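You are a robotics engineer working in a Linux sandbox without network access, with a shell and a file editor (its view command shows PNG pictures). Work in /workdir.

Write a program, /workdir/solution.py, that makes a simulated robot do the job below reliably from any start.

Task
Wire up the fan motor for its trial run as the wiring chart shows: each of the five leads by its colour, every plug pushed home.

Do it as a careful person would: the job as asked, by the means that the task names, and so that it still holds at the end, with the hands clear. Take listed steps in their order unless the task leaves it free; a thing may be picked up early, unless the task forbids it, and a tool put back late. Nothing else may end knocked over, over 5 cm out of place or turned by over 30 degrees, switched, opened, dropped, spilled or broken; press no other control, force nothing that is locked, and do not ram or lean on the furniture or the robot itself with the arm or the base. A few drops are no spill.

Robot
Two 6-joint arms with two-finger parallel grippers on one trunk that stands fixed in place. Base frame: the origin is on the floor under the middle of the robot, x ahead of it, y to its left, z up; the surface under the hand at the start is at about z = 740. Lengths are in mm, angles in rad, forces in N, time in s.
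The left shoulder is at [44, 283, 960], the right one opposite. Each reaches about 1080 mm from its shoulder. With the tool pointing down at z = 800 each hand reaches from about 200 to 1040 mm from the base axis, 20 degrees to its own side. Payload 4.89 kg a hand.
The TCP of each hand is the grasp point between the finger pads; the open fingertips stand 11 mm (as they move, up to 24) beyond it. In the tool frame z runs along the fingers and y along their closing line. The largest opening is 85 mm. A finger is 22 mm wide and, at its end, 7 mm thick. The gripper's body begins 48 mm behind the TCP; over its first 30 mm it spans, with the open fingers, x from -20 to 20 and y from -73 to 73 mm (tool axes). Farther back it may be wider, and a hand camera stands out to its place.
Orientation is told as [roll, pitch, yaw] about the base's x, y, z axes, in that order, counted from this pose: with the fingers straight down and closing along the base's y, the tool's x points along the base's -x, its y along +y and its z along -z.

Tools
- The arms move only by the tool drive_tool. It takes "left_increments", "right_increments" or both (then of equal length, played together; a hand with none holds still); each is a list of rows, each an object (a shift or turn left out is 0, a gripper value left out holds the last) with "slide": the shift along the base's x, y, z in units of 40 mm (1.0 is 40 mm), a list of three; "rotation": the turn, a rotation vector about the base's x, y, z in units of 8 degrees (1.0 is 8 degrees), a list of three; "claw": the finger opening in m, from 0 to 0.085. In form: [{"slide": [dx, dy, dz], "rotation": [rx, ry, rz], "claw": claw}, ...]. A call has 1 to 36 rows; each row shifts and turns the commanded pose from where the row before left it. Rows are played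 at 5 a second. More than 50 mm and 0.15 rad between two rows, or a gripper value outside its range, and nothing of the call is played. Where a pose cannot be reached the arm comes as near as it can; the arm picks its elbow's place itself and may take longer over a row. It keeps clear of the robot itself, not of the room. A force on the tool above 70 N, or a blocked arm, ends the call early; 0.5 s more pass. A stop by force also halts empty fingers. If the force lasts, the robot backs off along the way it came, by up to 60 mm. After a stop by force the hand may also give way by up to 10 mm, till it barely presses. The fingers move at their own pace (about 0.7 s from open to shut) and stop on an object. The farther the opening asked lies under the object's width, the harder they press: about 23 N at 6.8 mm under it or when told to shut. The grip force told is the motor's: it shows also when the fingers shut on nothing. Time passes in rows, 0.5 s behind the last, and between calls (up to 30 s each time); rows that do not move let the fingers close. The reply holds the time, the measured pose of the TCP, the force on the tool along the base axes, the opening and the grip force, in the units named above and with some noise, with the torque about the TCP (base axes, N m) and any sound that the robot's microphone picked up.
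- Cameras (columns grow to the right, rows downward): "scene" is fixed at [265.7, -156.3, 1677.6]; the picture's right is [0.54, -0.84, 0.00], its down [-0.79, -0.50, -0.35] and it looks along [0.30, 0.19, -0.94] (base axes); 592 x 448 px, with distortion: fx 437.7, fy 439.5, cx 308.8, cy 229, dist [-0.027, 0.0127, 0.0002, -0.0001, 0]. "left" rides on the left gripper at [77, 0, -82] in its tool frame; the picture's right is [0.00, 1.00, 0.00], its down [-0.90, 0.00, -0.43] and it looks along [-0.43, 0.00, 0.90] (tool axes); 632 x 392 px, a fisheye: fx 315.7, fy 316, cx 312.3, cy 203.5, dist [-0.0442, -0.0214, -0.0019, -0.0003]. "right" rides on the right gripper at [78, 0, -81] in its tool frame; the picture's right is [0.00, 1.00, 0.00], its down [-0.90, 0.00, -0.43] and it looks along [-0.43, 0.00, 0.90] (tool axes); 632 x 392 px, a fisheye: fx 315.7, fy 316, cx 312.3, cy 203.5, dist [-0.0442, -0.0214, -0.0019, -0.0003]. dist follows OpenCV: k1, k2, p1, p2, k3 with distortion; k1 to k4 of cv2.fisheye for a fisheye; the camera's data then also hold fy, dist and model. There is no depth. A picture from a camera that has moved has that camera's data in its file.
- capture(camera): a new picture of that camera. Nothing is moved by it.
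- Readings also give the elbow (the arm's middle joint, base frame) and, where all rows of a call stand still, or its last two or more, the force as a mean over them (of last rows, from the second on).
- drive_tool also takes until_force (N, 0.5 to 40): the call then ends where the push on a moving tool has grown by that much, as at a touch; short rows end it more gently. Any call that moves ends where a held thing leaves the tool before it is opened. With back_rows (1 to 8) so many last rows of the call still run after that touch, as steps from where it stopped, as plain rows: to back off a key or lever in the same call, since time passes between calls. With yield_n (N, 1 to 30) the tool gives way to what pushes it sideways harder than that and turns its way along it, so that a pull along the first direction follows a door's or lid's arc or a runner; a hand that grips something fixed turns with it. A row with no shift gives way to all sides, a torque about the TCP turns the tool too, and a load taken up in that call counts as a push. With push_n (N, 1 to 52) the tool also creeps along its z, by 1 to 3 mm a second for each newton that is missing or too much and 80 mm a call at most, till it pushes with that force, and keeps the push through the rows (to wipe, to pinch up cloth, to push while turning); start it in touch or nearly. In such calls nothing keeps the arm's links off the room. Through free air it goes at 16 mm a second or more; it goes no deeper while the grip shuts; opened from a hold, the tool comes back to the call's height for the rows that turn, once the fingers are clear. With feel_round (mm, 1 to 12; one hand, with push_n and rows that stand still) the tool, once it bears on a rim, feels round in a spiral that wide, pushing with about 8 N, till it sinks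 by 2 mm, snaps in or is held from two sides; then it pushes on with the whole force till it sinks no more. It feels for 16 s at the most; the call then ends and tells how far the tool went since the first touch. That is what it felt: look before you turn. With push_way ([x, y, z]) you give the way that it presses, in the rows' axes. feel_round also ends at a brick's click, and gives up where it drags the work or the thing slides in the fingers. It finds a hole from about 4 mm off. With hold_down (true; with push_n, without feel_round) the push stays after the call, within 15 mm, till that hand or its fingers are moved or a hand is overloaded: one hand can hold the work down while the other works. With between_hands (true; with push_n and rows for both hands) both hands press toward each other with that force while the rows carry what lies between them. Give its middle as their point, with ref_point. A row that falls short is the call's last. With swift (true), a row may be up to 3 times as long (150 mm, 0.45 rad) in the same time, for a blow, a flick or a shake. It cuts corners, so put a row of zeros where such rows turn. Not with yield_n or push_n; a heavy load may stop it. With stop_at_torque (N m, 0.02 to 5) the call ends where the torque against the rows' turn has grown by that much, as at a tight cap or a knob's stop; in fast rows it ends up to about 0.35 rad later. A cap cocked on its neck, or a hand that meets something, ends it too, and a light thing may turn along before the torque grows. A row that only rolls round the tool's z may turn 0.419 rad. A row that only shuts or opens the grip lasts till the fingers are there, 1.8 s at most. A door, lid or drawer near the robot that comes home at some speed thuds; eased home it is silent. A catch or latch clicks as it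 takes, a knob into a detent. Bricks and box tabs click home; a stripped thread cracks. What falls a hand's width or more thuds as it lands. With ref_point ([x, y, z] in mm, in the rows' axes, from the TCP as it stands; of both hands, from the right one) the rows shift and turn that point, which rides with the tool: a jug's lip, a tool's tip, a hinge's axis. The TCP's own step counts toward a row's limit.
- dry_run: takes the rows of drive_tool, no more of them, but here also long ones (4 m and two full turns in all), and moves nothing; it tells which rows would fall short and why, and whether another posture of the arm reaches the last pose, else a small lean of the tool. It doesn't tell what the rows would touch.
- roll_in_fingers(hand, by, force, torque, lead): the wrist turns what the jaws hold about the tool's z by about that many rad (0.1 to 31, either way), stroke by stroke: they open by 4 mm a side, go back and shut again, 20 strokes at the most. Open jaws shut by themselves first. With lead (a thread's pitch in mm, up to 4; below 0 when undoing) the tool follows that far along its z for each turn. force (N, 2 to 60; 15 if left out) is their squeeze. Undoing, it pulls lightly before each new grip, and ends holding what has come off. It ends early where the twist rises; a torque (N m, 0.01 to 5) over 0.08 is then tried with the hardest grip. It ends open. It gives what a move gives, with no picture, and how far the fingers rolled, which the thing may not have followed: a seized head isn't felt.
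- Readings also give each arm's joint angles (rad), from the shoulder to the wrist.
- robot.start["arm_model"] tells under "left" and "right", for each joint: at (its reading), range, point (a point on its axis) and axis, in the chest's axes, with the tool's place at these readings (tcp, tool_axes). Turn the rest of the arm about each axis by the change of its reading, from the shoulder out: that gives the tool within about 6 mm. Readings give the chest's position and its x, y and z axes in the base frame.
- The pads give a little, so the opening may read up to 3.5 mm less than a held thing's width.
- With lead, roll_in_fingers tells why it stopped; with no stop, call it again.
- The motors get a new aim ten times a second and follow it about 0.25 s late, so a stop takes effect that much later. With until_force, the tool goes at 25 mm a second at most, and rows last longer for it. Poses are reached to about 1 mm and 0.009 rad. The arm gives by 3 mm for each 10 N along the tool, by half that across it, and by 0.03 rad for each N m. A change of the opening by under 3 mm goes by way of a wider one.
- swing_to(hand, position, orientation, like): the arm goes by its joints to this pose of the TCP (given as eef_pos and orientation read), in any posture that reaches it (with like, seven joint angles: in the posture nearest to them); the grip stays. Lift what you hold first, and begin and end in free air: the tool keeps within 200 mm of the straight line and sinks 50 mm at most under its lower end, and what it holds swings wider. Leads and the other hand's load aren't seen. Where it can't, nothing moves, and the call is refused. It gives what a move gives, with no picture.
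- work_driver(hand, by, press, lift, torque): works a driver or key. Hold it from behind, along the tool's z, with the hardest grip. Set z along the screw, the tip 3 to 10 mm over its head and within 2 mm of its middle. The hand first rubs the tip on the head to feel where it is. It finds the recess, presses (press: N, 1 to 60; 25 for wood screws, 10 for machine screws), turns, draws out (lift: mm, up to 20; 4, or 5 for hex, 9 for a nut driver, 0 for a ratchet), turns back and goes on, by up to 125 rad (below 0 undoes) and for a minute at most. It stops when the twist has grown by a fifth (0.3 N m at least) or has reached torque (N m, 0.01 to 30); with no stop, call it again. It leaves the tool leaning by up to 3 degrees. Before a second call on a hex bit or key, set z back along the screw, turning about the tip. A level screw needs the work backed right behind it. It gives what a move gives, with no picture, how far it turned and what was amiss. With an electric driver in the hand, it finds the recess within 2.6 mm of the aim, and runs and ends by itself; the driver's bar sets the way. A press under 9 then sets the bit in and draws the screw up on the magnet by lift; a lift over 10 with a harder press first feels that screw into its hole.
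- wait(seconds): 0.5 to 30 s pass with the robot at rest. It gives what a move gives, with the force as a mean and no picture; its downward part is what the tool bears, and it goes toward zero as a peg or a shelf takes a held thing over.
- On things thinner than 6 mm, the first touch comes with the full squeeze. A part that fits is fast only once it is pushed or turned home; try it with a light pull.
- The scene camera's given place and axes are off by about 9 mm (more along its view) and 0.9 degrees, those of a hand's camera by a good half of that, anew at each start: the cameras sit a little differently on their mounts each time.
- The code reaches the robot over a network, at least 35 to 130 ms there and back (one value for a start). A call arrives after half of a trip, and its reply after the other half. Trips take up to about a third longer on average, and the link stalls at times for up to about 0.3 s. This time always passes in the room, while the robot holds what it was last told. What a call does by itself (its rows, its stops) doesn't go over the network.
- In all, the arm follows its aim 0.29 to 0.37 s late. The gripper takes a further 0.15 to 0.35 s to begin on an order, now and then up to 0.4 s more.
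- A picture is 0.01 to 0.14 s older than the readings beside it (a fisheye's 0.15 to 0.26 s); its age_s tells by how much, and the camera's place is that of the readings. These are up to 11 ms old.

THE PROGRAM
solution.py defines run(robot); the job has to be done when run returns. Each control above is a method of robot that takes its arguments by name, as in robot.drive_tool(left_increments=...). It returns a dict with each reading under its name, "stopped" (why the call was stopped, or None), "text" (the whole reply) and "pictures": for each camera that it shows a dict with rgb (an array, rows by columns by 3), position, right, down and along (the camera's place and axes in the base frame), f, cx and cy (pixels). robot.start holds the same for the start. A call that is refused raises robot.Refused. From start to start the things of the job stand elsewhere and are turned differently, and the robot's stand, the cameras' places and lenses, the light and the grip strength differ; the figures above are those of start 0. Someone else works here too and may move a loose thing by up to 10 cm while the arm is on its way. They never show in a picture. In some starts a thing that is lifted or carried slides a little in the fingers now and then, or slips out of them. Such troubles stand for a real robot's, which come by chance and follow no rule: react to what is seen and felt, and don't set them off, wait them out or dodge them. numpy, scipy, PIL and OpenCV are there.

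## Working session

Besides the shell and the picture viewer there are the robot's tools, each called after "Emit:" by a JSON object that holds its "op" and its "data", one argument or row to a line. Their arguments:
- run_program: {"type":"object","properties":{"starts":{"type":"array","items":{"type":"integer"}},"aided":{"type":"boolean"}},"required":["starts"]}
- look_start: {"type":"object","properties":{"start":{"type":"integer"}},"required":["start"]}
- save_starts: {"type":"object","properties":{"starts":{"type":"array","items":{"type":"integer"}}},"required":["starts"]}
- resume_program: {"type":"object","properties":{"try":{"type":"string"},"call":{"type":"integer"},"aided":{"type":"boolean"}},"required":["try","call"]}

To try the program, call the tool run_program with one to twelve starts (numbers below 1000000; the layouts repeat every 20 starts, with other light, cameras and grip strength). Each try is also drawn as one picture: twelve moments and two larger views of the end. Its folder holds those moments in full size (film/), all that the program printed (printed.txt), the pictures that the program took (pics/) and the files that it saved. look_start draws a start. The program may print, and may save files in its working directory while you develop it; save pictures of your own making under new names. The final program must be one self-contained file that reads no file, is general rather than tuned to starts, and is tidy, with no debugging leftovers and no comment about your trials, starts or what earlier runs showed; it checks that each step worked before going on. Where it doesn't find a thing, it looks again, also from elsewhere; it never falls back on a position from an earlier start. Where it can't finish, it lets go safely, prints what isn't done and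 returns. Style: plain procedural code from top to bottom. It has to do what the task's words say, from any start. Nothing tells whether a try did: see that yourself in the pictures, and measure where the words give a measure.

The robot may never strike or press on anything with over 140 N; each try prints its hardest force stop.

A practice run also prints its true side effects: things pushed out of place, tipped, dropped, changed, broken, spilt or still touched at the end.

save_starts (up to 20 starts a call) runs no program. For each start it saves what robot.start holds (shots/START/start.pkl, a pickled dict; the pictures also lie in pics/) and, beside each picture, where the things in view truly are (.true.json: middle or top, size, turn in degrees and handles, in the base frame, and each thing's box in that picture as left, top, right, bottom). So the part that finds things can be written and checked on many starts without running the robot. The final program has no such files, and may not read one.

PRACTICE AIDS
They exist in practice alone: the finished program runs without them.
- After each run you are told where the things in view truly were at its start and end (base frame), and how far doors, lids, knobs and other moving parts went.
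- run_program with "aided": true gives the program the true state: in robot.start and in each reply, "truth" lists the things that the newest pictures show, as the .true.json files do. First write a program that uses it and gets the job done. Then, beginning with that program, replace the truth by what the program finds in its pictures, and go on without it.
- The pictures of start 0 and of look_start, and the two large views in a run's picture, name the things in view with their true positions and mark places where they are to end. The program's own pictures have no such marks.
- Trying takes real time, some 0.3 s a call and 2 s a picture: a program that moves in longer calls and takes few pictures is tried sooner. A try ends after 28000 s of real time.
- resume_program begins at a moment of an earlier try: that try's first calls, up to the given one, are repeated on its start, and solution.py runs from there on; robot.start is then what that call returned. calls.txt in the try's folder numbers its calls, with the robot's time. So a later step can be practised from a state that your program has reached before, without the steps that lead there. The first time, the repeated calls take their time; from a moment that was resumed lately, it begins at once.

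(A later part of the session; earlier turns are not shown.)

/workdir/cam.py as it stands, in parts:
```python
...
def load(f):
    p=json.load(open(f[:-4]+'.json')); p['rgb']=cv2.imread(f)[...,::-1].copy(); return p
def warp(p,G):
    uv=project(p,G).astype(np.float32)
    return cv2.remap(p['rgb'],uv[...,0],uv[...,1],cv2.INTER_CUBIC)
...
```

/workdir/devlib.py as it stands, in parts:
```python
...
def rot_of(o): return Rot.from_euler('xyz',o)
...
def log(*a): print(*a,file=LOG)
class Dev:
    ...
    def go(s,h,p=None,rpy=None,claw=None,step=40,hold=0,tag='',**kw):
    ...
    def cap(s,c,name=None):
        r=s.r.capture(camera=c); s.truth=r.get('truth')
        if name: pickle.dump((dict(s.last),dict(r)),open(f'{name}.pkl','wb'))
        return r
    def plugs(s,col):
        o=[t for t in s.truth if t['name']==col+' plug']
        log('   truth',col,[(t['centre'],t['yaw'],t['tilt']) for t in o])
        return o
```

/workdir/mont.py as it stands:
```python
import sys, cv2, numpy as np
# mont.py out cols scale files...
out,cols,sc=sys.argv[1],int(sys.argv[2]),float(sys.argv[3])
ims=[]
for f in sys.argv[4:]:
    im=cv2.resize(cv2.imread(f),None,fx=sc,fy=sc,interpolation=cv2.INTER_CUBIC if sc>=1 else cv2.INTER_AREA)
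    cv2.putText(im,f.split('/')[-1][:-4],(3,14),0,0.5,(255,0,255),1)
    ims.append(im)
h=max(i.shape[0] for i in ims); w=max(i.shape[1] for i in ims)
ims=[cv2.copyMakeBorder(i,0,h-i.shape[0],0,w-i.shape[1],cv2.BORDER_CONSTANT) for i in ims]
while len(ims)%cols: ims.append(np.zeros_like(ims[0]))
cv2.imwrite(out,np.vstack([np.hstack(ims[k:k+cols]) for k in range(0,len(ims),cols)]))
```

View /workdir/v/m.png

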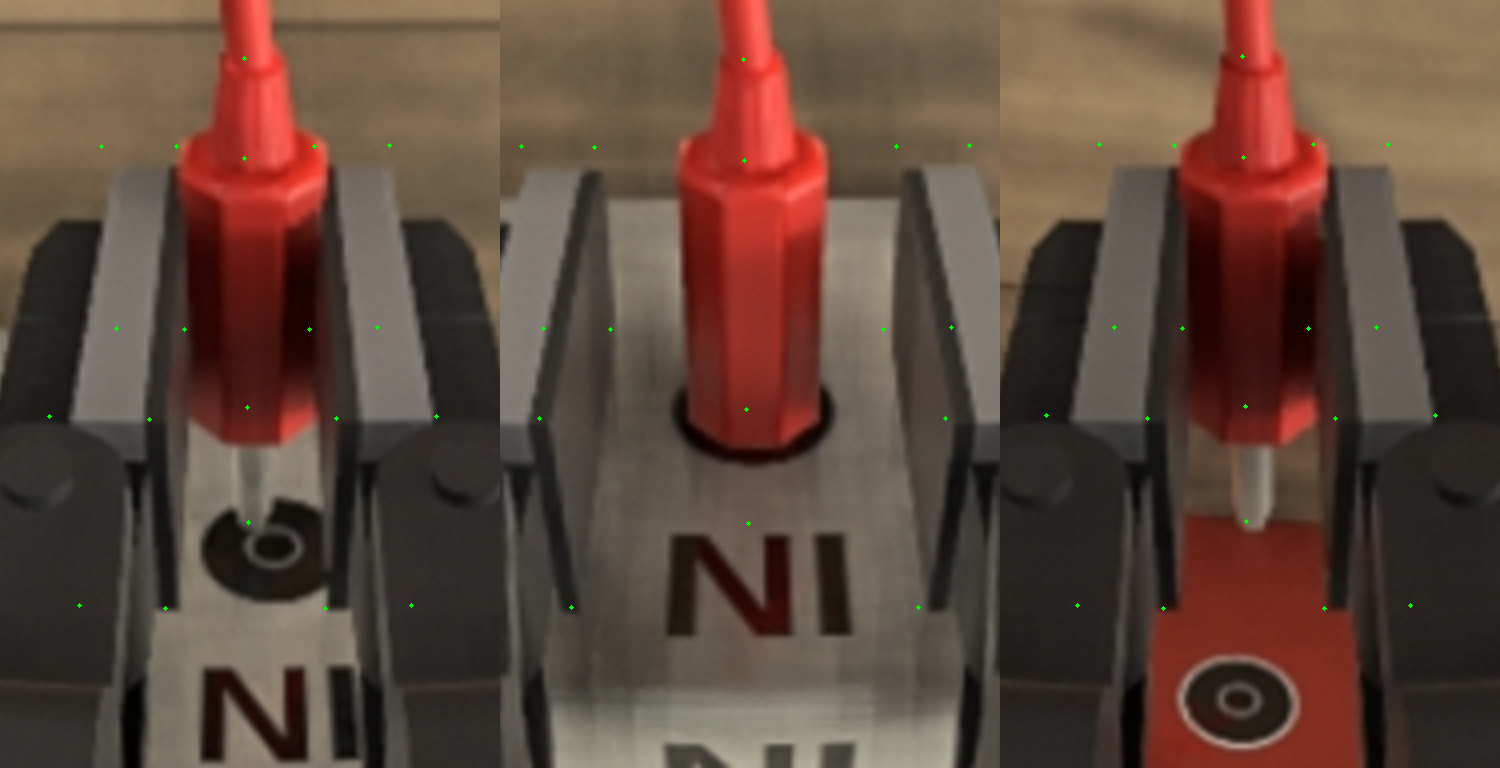

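```bash
cd /workdir; cat > solution.py <<'EOF'
import sys, os, time
sys.path.insert(0,'/workdir')
from devlib import *
SY=270-np.array([0,52,124,176,248,300,352,404,476,528.])
def run(robot):
    d=Dev(robot); h='left'
    t0=time.time()
    d.go('right',[450,-420,1050],[0,0,0])
    def see(*cols):
        d.cap('scene')
        for c in cols: d.plugs(c)
        log('     lead',[(t['centre'],t['top_z']) for t in d.truth if t['name']==cols[0]+' lead'])
    def pick(c,yaw):
        u=np.array([np.cos(yaw),np.sin(yaw),0]); R=rot_of([0,0,yaw])
        p=np.array([c[0],c[1],765])+u*(11-17)
        d.go(h,p+[0,0,60],rot_of([0,0,yaw/2]),claw=24)
        d.go(h,p+[0,0,50],R,claw=24,hold=2,tag='above')
        d.go(h,p,R,step=15,hold=1,tag='down')
        d.go(h,claw=0,hold=2,tag='shut')
        return p
    def insert(k):
        home=np.array([703,SY[k],800.5])
        d.go(h,home+[-30,0,0],[0,0,0],step=20,hold=1,tag='pre')
        d.go(h,home+[12,0,0],step=3,tag='in',until_force=16)
        d.go(h,claw=24,hold=2,tag='open')
        d.go(h,home+[-20,0,120],hold=1,tag='up')
    p=pick((632,139),np.radians(6))
    for z in (100,200,300,380,440):
        d.go(h,[600,139,765+z],[0,0,0],step=25,hold=2,tag='lift'); see('red','white')
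    d.go(h,[460,230,765+440],step=25,hold=5,tag='back'); see('red')
    for x,z in ((470,350),(520,290),(580,220),(630,140),(665,60)):
        d.go(h,[x,230+40*(x-460)/205,765+z],step=20,hold=2,tag='lay'); see('red')
    insert(0); see('red','black','white')
    P=[t for t in d.plugs('red') if t['centre'][2]<760][0]
    yaw=np.radians((P['yaw']+90)%360-360)
    log('yaw',yaw)
    p=pick(P['centre'],yaw); d.cap(h)
    d.go(h,p+[0,0,80],step=20,tag='lift')
    y0=p[1]
    for f in (.25,.5,.75,1):
        d.go(h,[p[0]+(640-p[0])*f**1.3,y0+(SY[2]-y0)*f-90*np.sin(np.pi*f),845],[0,0,yaw*(1-f)],step=25,tag='arc'); see('red')
    insert(2)
    d.go(h,[550,300,1000],[0,0,0]); see('red','black','white')
    print('real',time.time()-t0)
EOF
```

```text
(no output)
```

Emit:
{"op": "run_program", "data": {
  "starts": [0],
  "aided": true
}}

```text
start 0: the program ran to its end; ended at 74 s after 52 calls; force stops 0; side effects: none; picture: runs/005_start0/film.png
truly, at the start (base frame, mm): red lead middle [524.0, 96.0, 744.0]; red plug middle [632.0, 139.0, 746.0], turned -84.0 degrees; red plug middle [625.0, 84.0, 746.0], turned -76.0 degrees; yellow lead middle [512.0, -82.0, 743.0]; yellow plug middle [623.0, -82.0, 746.0], turned -105.0 degrees; yellow plug middle [609.0, -136.0, 746.0], turned -105.0 degrees; black lead middle [502.0, 244.0, 743.0]; black plug middle [603.0, 288.0, 746.0], turned -81.0 degrees; black plug middle [612.0, 233.0, 746.0], turned -81.0 degrees; blue lead middle [481.0, -227.0, 743.0]; blue plug middle [585.0, -189.0, 746.0], turned -84.0 degrees; blue plug middle [590.0, -244.0, 746.0], turned -84.0 degrees; white lead middle [564.0, 15.0, 744.0]; white plug middle [667.0, 50.0, 746.0], turned -86.0 degrees; white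 plug middle [675.0, -6.0, 746.0], turned -86.0 degrees; wound stator middle [550.0, -445.0, 811.0], turned -90.0 degrees
truly, at the end (base frame, mm): red lead middle [605.0, 210.0, 762.0]; red plug middle [709.0, 270.0, 782.0], turned -90.0 degrees; red plug middle [709.0, 146.0, 782.0], turned -90.0 degrees; yellow lead middle [512.0, -82.0, 743.0]; yellow plug middle [623.0, -82.0, 746.0], turned -105.0 degrees; yellow plug middle [609.0, -136.0, 746.0], turned -105.0 degrees; black lead middle [502.0, 244.0, 743.0]; black plug middle [603.0, 288.0, 746.0], turned -81.0 degrees; black plug middle [612.0, 233.0, 746.0], turned -81.0 degrees; blue lead middle [481.0, -227.0, 743.0]; blue plug middle [585.0, -189.0, 746.0], turned -84.0 degrees; blue plug middle [590.0, -244.0, 746.0], turned -84.0 degrees; white lead middle [570.0, 57.0, 743.0]; white plug middle [671.0, 55.0, 746.0], turned -110.0 degrees; white plug middle [674.0, -5.0, 746.0], turned -110.0 degrees; short fan blade middle [620.0, 431.0, 748.0], turned 0.0 degrees
real 139.89861607551575
```

```bash
cd /workdir; cat runs/005_start0/log.txt | cut -c1-220; python3 mont.py v/m.png 4 0.8 $(ls runs/005_start0/pics/*scene.png | tail -n 17 | sed '1d')
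```

```text
1.8  r p=[449.3, -420.1, 1049.0] e=[-0.7 -0.1 -1. ] o=[0.003, -0.001, 0.0] F=[0.9, -0.2, 0.2] w=84.9 g=0.0  
4.5  l p=[625.7, 138.0, 823.7] e=[-0.3 -0.4 -1.3] o=[0.0, 0.002, 0.047] F=[0.1, 1.1, -0.1] w=23.9 g=0.0  
5.8 above l p=[625.5, 138.3, 814.5] e=[-0.5 -0.1 -0.5] o=[0.0, 0.0, 0.101] F=[-0.4, -0.3, -1.1] w=23.9 g=0.0  
7.6 down l p=[626.2, 138.7, 764.5] e=[ 0.2  0.3 -0.5] o=[0.0, 0.0, 0.101] F=[0.2, -0.2, 0.4] w=23.9 g=0.1  
9.4 shut l p=[626.2, 138.7, 764.5] e=[ 0.2  0.3 -0.5] o=[0.0, 0.0, 0.101] F=[-0.2, 0.3, -0.4] w=12.8 g=22.9  
11.5 lift l p=[598.7, 139.1, 863.7] e=[-1.3  0.1 -1.3] o=[-0.002, 0.0, -0.002] F=[0.5, -0.2, 0.6] w=12.8 g=23.0  
   truth red [([604.0, 139.0, 846.0], -90.0, 90), ([626.0, 82.0, 747.0], -77.0, 90)]
   truth white [([667.0, 50.0, 746.0], -86.0, 90), ([675.0, -6.0, 746.0], -86.0, 90)]
     lead [([514.0, 94.0, 782.0], 846.0)]
13.6 lift l p=[599.4, 138.9, 964.2] e=[-0.6 -0.1 -0.8] o=[-0.002, 0.0, -0.002] F=[-0.2, -1.1, 0.0] w=12.8 g=23.1  
   truth red [([605.0, 139.0, 946.0], -90.0, 90), ([631.0, 79.0, 748.0], -90.0, 85)]
   truth white [([667.0, 48.0, 747.0], -94.0, 89), ([675.0, -6.0, 746.0], -91.0, 90)]
     lead [([524.0, 105.0, 834.0], 947.0)]
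15.7 lift l p=[599.8, 138.4, 1063.8] e=[-0.2 -0.6 -1.2] o=[-0.002, 0.0, -0.002] F=[0.6, 0.7, -0.8] w=12.8 g=22.3  
   truth red [([605.0, 138.0, 1046.0], -90.0, 90), ([631.0, 75.0, 753.0], 95.0, 65)]
   truth white [([670.0, 49.0, 749.0], -119.0, 74), ([674.0, -7.0, 747.0], -102.0, 90)]
     lead [([551.0, 126.0, 903.0], 1046.0)]
17.7 lift l p=[600.2, 138.4, 1144.8] e=[ 0.2 -0.6 -0.2] o=[-0.002, 0.0, -0.002] F=[-0.3, 0.0, -1.2] w=12.8 g=23.0  
   truth red [([606.0, 138.0, 1128.0], -90.0, 93), ([618.0, 106.0, 794.0], 100.0, 19)]
   truth white [([671.0, 55.0, 746.0], -110.0, 90), ([674.0, -5.0, 746.0], -110.0, 90)]
     lead [([568.0, 139.0, 977.0], 1126.0)]
19.6 lift l p=[599.7, 139.1, 1205.4] e=[-0.3  0.1  0.4] o=[-0.002, 0.0, -0.002] F=[-0.3, 0.4, -0.5] w=12.8 g=22.3  
   truth red [([605.0, 139.0, 1188.0], -90.0, 93), ([459.0, 160.0, 857.0], 85.0, 12)]
   truth white [([671.0, 55.0, 746.0], -110.0, 90), ([674.0, -5.0, 746.0], -110.0, 90)]
     lead [([510.0, 160.0, 1045.0], 1187.0)]
22.8 back l p=[460.1, 229.1, 1204.4] e=[ 0.1 -0.9 -0.6] o=[-0.002, 0.0, -0.002] F=[-0.3, -0.3, -0.5] w=12.8 g=22.6  
   truth red [([465.0, 229.0, 1187.0], -90.0, 93), ([388.0, 199.0, 844.0], 95.0, 3)]
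     lead [([396.0, 229.0, 1036.0], 1186.0)]
25.1 lay l p=[470.2, 232.1, 1114.7] e=[ 0.2  0.1 -0.3] o=[-0.002, 0.0, -0.002] F=[0.1, 0.8, 0.1] w=12.8 g=23.2  
   truth red [([476.0, 232.0, 1098.0], -90.0, 93), ([347.0, 209.0, 768.0], 90.0, 15)]
     lead [([389.0, 242.0, 953.0], 1096.0)]
27.1 lay l p=[519.6, 241.8, 1054.0] e=[-0.4  0.1 -1. ] o=[-0.002, 0.0, -0.002] F=[0.0, 0.3, 0.4] w=12.8 g=22.4  
   truth red [([525.0, 242.0, 1037.0], -90.0, 93), ([360.0, 218.0, 758.0], 80.0, 55)]
     lead [([443.0, 270.0, 902.0], 1036.0)]
29.4 lay l p=[579.2, 253.7, 984.3] e=[-0.8  0.3 -0.7] o=[-0.002, 0.0, -0.002] F=[0.2, -0.3, 0.1] w=12.8 g=23.3  
   truth red [([585.0, 253.0, 967.0], -90.0, 93), ([361.0, 216.0, 749.0], 70.0, 77)]
     lead [([485.0, 272.0, 842.0], 966.0)]
31.6 lay l p=[630.2, 263.6, 904.4] e=[ 0.2  0.4 -0.6] o=[-0.002, 0.0, -0.002] F=[-0.3, -0.3, -1.2] w=12.8 g=22.6  
   truth red [([636.0, 263.0, 887.0], -90.0, 93), ([362.0, 218.0, 747.0], 27.0, 88)]
     lead [([509.0, 281.0, 794.0], 886.0)]
33.9 lay l p=[665.3, 270.0, 824.1] e=[ 0.3  0.  -0.9] o=[-0.002, 0.0, -0.002] F=[0.1, 0.7, 0.1] w=12.8 g=22.8  
   truth red [([671.0, 270.0, 807.0], -90.0, 93), ([368.0, 206.0, 746.0], 108.0, 90)]
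     lead [([515.0, 287.0, 758.0], 806.0)]
35.4 pre l p=[672.8, 270.4, 800.3] e=[-0.2  0.4 -0.2] o=[-0.002, 0.0, -0.002] F=[-0.4, 0.5, -0.3] w=12.8 g=22.7  
38.5 in l p=[703.4, 270.0, 798.2] e=[-11.6   0.   -2.3] o=[-0.004, 0.005, -0.002] F=[10.2, -0.7, -4.3] w=12.8 g=22.9 stopped in row 13 (left hand): the force on the tool changed by as much as was asked; the commanded pos
40.9 open l p=[703.5, 270.0, 798.4] e=[0.1 0.  0.2] o=[-0.003, 0.009, -0.002] F=[-0.6, -1.0, -0.6] w=23.8 g=0.0  
42.7 up l p=[678.9, 269.5, 922.5] e=[-4.1 -0.5  2. ] o=[0.002, 0.002, 0.0] F=[0.0, -0.3, -0.3] w=23.8 g=0.1  
   truth red [([709.0, 270.0, 782.0], -90.0, 91), ([368.0, 206.0, 747.0], 112.0, 90)]
   truth black [([603.0, 288.0, 746.0], -81.0, 90), ([612.0, 233.0, 746.0], -81.0, 90)]
   truth white [([671.0, 55.0, 746.0], -110.0, 90), ([674.0, -5.0, 746.0], -110.0, 90)]
     lead [([532.0, 281.0, 751.0], 781.0)]
   truth red [([709.0, 270.0, 782.0], -90.0, 91), ([368.0, 206.0, 747.0], 112.0, 90)]
yaw -2.7576202181510405
45.9  l p=[369.8, 208.7, 825.9] e=[-3.8  0.5  0.9] o=[0.002, -0.002, -1.375] F=[0.3, -0.4, -0.1] w=23.8 g=0.0  
49.5 above l p=[370.0, 208.4, 816.7] e=[-3.6  0.2  1.7] o=[-0.002, -0.002, -2.752] F=[-1.2, 0.0, 0.4] w=23.8 g=0.1  
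51.3 down l p=[369.6, 208.5, 767.0] e=[-4.   0.3  2. ] o=[-0.002, -0.002, -2.752] F=[-0.6, 0.3, -0.3] w=23.8 g=0.0  
53.0 shut l p=[369.5, 208.5, 767.0] e=[-4.1  0.3  2. ] o=[0.0, -0.002, -2.758] F=[-0.4, 0.0, 0.5] w=12.8 g=22.3  
54.7 lift l p=[369.9, 209.0, 846.4] e=[-3.7  0.8  1.4] o=[-0.002, -0.003, -2.758] F=[-0.1, -0.9, -0.6] w=12.8 g=22.9  
56.6 arc l p=[414.7, 128.7, 847.0] e=[-2.8 -0.3  2. ] o=[0.0, 0.0, -2.07] F=[0.7, -0.3, 0.4] w=12.8 g=23.0  
   truth red [([709.0, 270.0, 782.0], -90.0, 91), ([414.0, 127.0, 827.0], 151.0, 89)]
     lead [([533.0, 247.0, 781.0], 827.0)]
58.7 arc l p=[478.3, 87.2, 846.7] e=[-3.5  0.1  1.7] o=[-0.002, 0.0, -1.384] F=[0.9, -0.2, 0.2] w=13.3 g=22.6  
   truth red [([709.0, 270.0, 782.0], -90.0, 91), ([479.0, 85.0, 827.0], -170.0, 89)]
     lead [([541.0, 227.0, 780.0], 827.0)]
60.8 arc l p=[553.2, 98.4, 846.9] e=[-3.7  0.5  1.9] o=[-0.002, 0.002, -0.695] F=[0.0, -0.1, -0.4] w=13.3 g=22.9  
   truth red [([709.0, 270.0, 782.0], -90.0, 91), ([555.0, 97.0, 827.0], -130.0, 89)]
     lead [([555.0, 221.0, 775.0], 827.0)]
62.9 arc l p=[636.3, 145.4, 847.0] e=[-3.7 -0.6  2. ] o=[0.004, 0.0, -0.005] F=[0.7, 0.3, -1.0] w=13.3 g=23.0  
   truth red [([709.0, 270.0, 782.0], -90.0, 91), ([638.0, 146.0, 827.0], -91.0, 89)]
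     lead [([578.0, 217.0, 772.0], 827.0)]
64.5 pre l p=[669.7, 146.0, 803.1] e=[-3.3  0.   2.6] o=[-0.004, -0.002, 0.004] F=[0.2, -0.4, 0.5] w=13.3 g=23.1  
68.3 in l p=[706.6, 146.1, 802.5] e=[-8.4  0.1  2. ] o=[-0.002, 0.003, 0.002] F=[-0.3, 0.3, 0.8] w=12.5 g=22.5 stopped in row 14 (left hand): the force on the tool changed by as much as was asked; the commanded pose now 
70.0 open l p=[706.6, 146.1, 802.5] e=[0. 0. 0.] o=[-0.002, 0.003, 0.002] F=[0.1, -0.4, -0.3] w=24.2 g=0.0  
71.8 up l p=[683.1, 146.9, 921.1] e=[0.1 0.9 0.6] o=[-0.002, 0.002, 0.002] F=[0.5, -0.4, -0.9] w=24.2 g=0.1  
73.8  l p=[549.4, 300.3, 999.0] e=[-0.6  0.3 -1. ] o=[-0.002, -0.002, 0.0] F=[-0.2, 1.5, -0.6] w=24.2 g=0.1  
   truth red [([709.0, 270.0, 782.0], -90.0, 91), ([709.0, 146.0, 782.0], -90.0, 90)]
   truth black [([603.0, 288.0, 746.0], -81.0, 90), ([612.0, 233.0, 746.0], -81.0, 90)]
   truth white [([671.0, 55.0, 746.0], -110.0, 90), ([674.0, -5.0, 746.0], -110.0, 90)]
     lead [([605.0, 210.0, 762.0], 782.0)]
```

View /workdir/v/m.png

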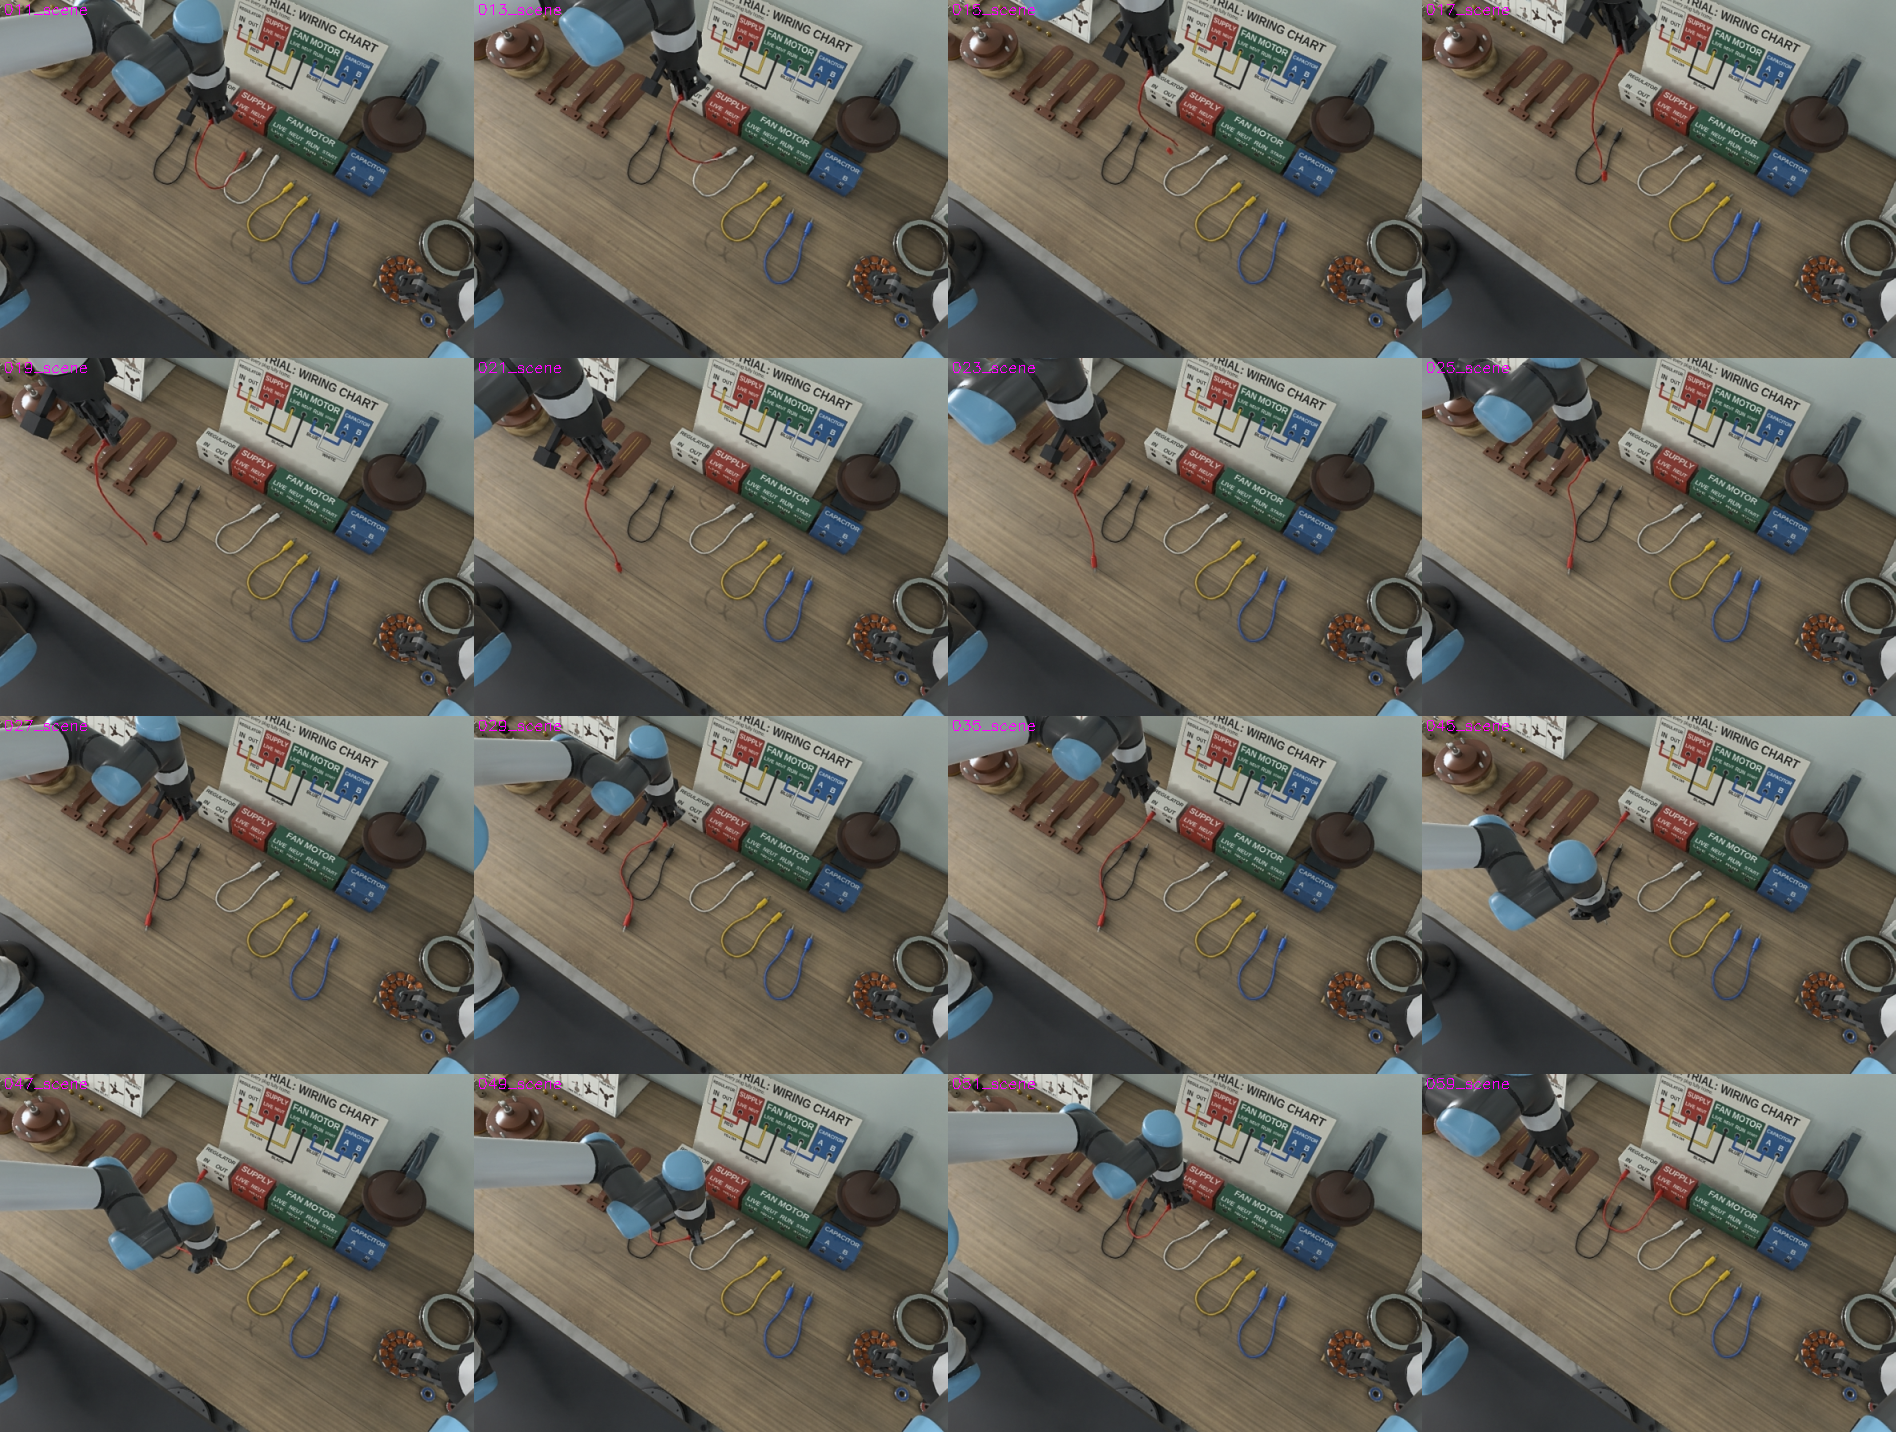

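```bash
cd /workdir
cat > t2.py <<'EOF'
from cam import *
np.set_printoptions(precision=2,suppress=True,linewidth=200)
xs=np.arange(420,700,1.); ys=np.arange(-340,380,1.)
G=np.stack(np.broadcast_arrays(xs[:,None],ys[None,:],746.),-1)
acc={}
for i in range(20):
  for h in ('left','right'):
    p=load(f'shots/{i}/pics/000_{h}.png'); tr=json.load(open(f'shots/{i}/pics/000_{h}.true.json'))['things']
    w=warp(p,G).astype(float); L=np.log(w+4)
    ok=(w.max(2)>15)&(np.abs(G[...,1]-p['position'][1])<200)
    wood=np.median(L[ok],0); D=L-wood
    F=np.stack([D.mean(2),D[...,0]-D[...,1],D[...,2]-D[...,1]],-1)
    acc.setdefault('woodabs',[]).append(np.exp(wood)-4)
    acc.setdefault('wood5',[]).append(np.percentile(F[ok],8,0)); acc.setdefault('wood95',[]).append(np.percentile(F[ok],92,0))
    for t in tr:
        if 'plug' in t['name'] and abs(t['centre'][1]-p['position'][1])<220 and t['centre'][0]<690:
            a=np.radians(t['yaw']+90); c=np.array(t['centre'][:2])-4*np.array([np.cos(a),np.sin(a)])
            m=np.hypot(G[...,0]-c[0],G[...,1]-c[1])<14
            f=F[m]; s={'red':f[:,1],'yel':-f[:,2],'blu':f[:,2],'whi':f[:,0],'bla':-f[:,0]}[t['name'][:3]]
            acc.setdefault(t['name'],[]).append(np.median(f[np.argsort(-s)[:220]],0))
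for k,v in acc.items():
    v=np.array(v); print(k,len(v),'min',v.min(0),'med',np.median(v,0),'max',v.max(0))
EOF
python3 t2.py; python3 -c "import mujoco" 2>&1 | tail -1
```

```text
woodabs 40 min [101.  85.  67.] med [129. 109.  83.] max [171. 142. 110.]
wood5 40 min [-0.49 -0.25 -0.05] med [-0.27 -0.03 -0.03] max [-0.16 -0.01 -0.02]
wood95 40 min [0.09 0.01 0.02] med [0.12 0.02 0.04] max [0.19 0.22 0.48]
red plug 32 min [-0.44  0.68  0.06] med [-0.27  0.93  0.1 ] max [-0.11  1.07  0.16]
black plug 36 min [-1.2  -0.16  0.12] med [-0.9  -0.12  0.18] max [-0.65 -0.03  0.22]
white plug 20 min [ 0.54 -0.18  0.16] med [ 0.66 -0.14  0.2 ] max [ 0.78 -0.12  0.23]
yellow plug 25 min [-0.19  0.04 -1.13] med [-0.06  0.06 -0.96] max [ 0.12  0.09 -0.47]
blue plug 36 min [-0.27 -0.73  0.67] med [-0.12 -0.64  0.79] max [-0.01 -0.46  0.83]
```

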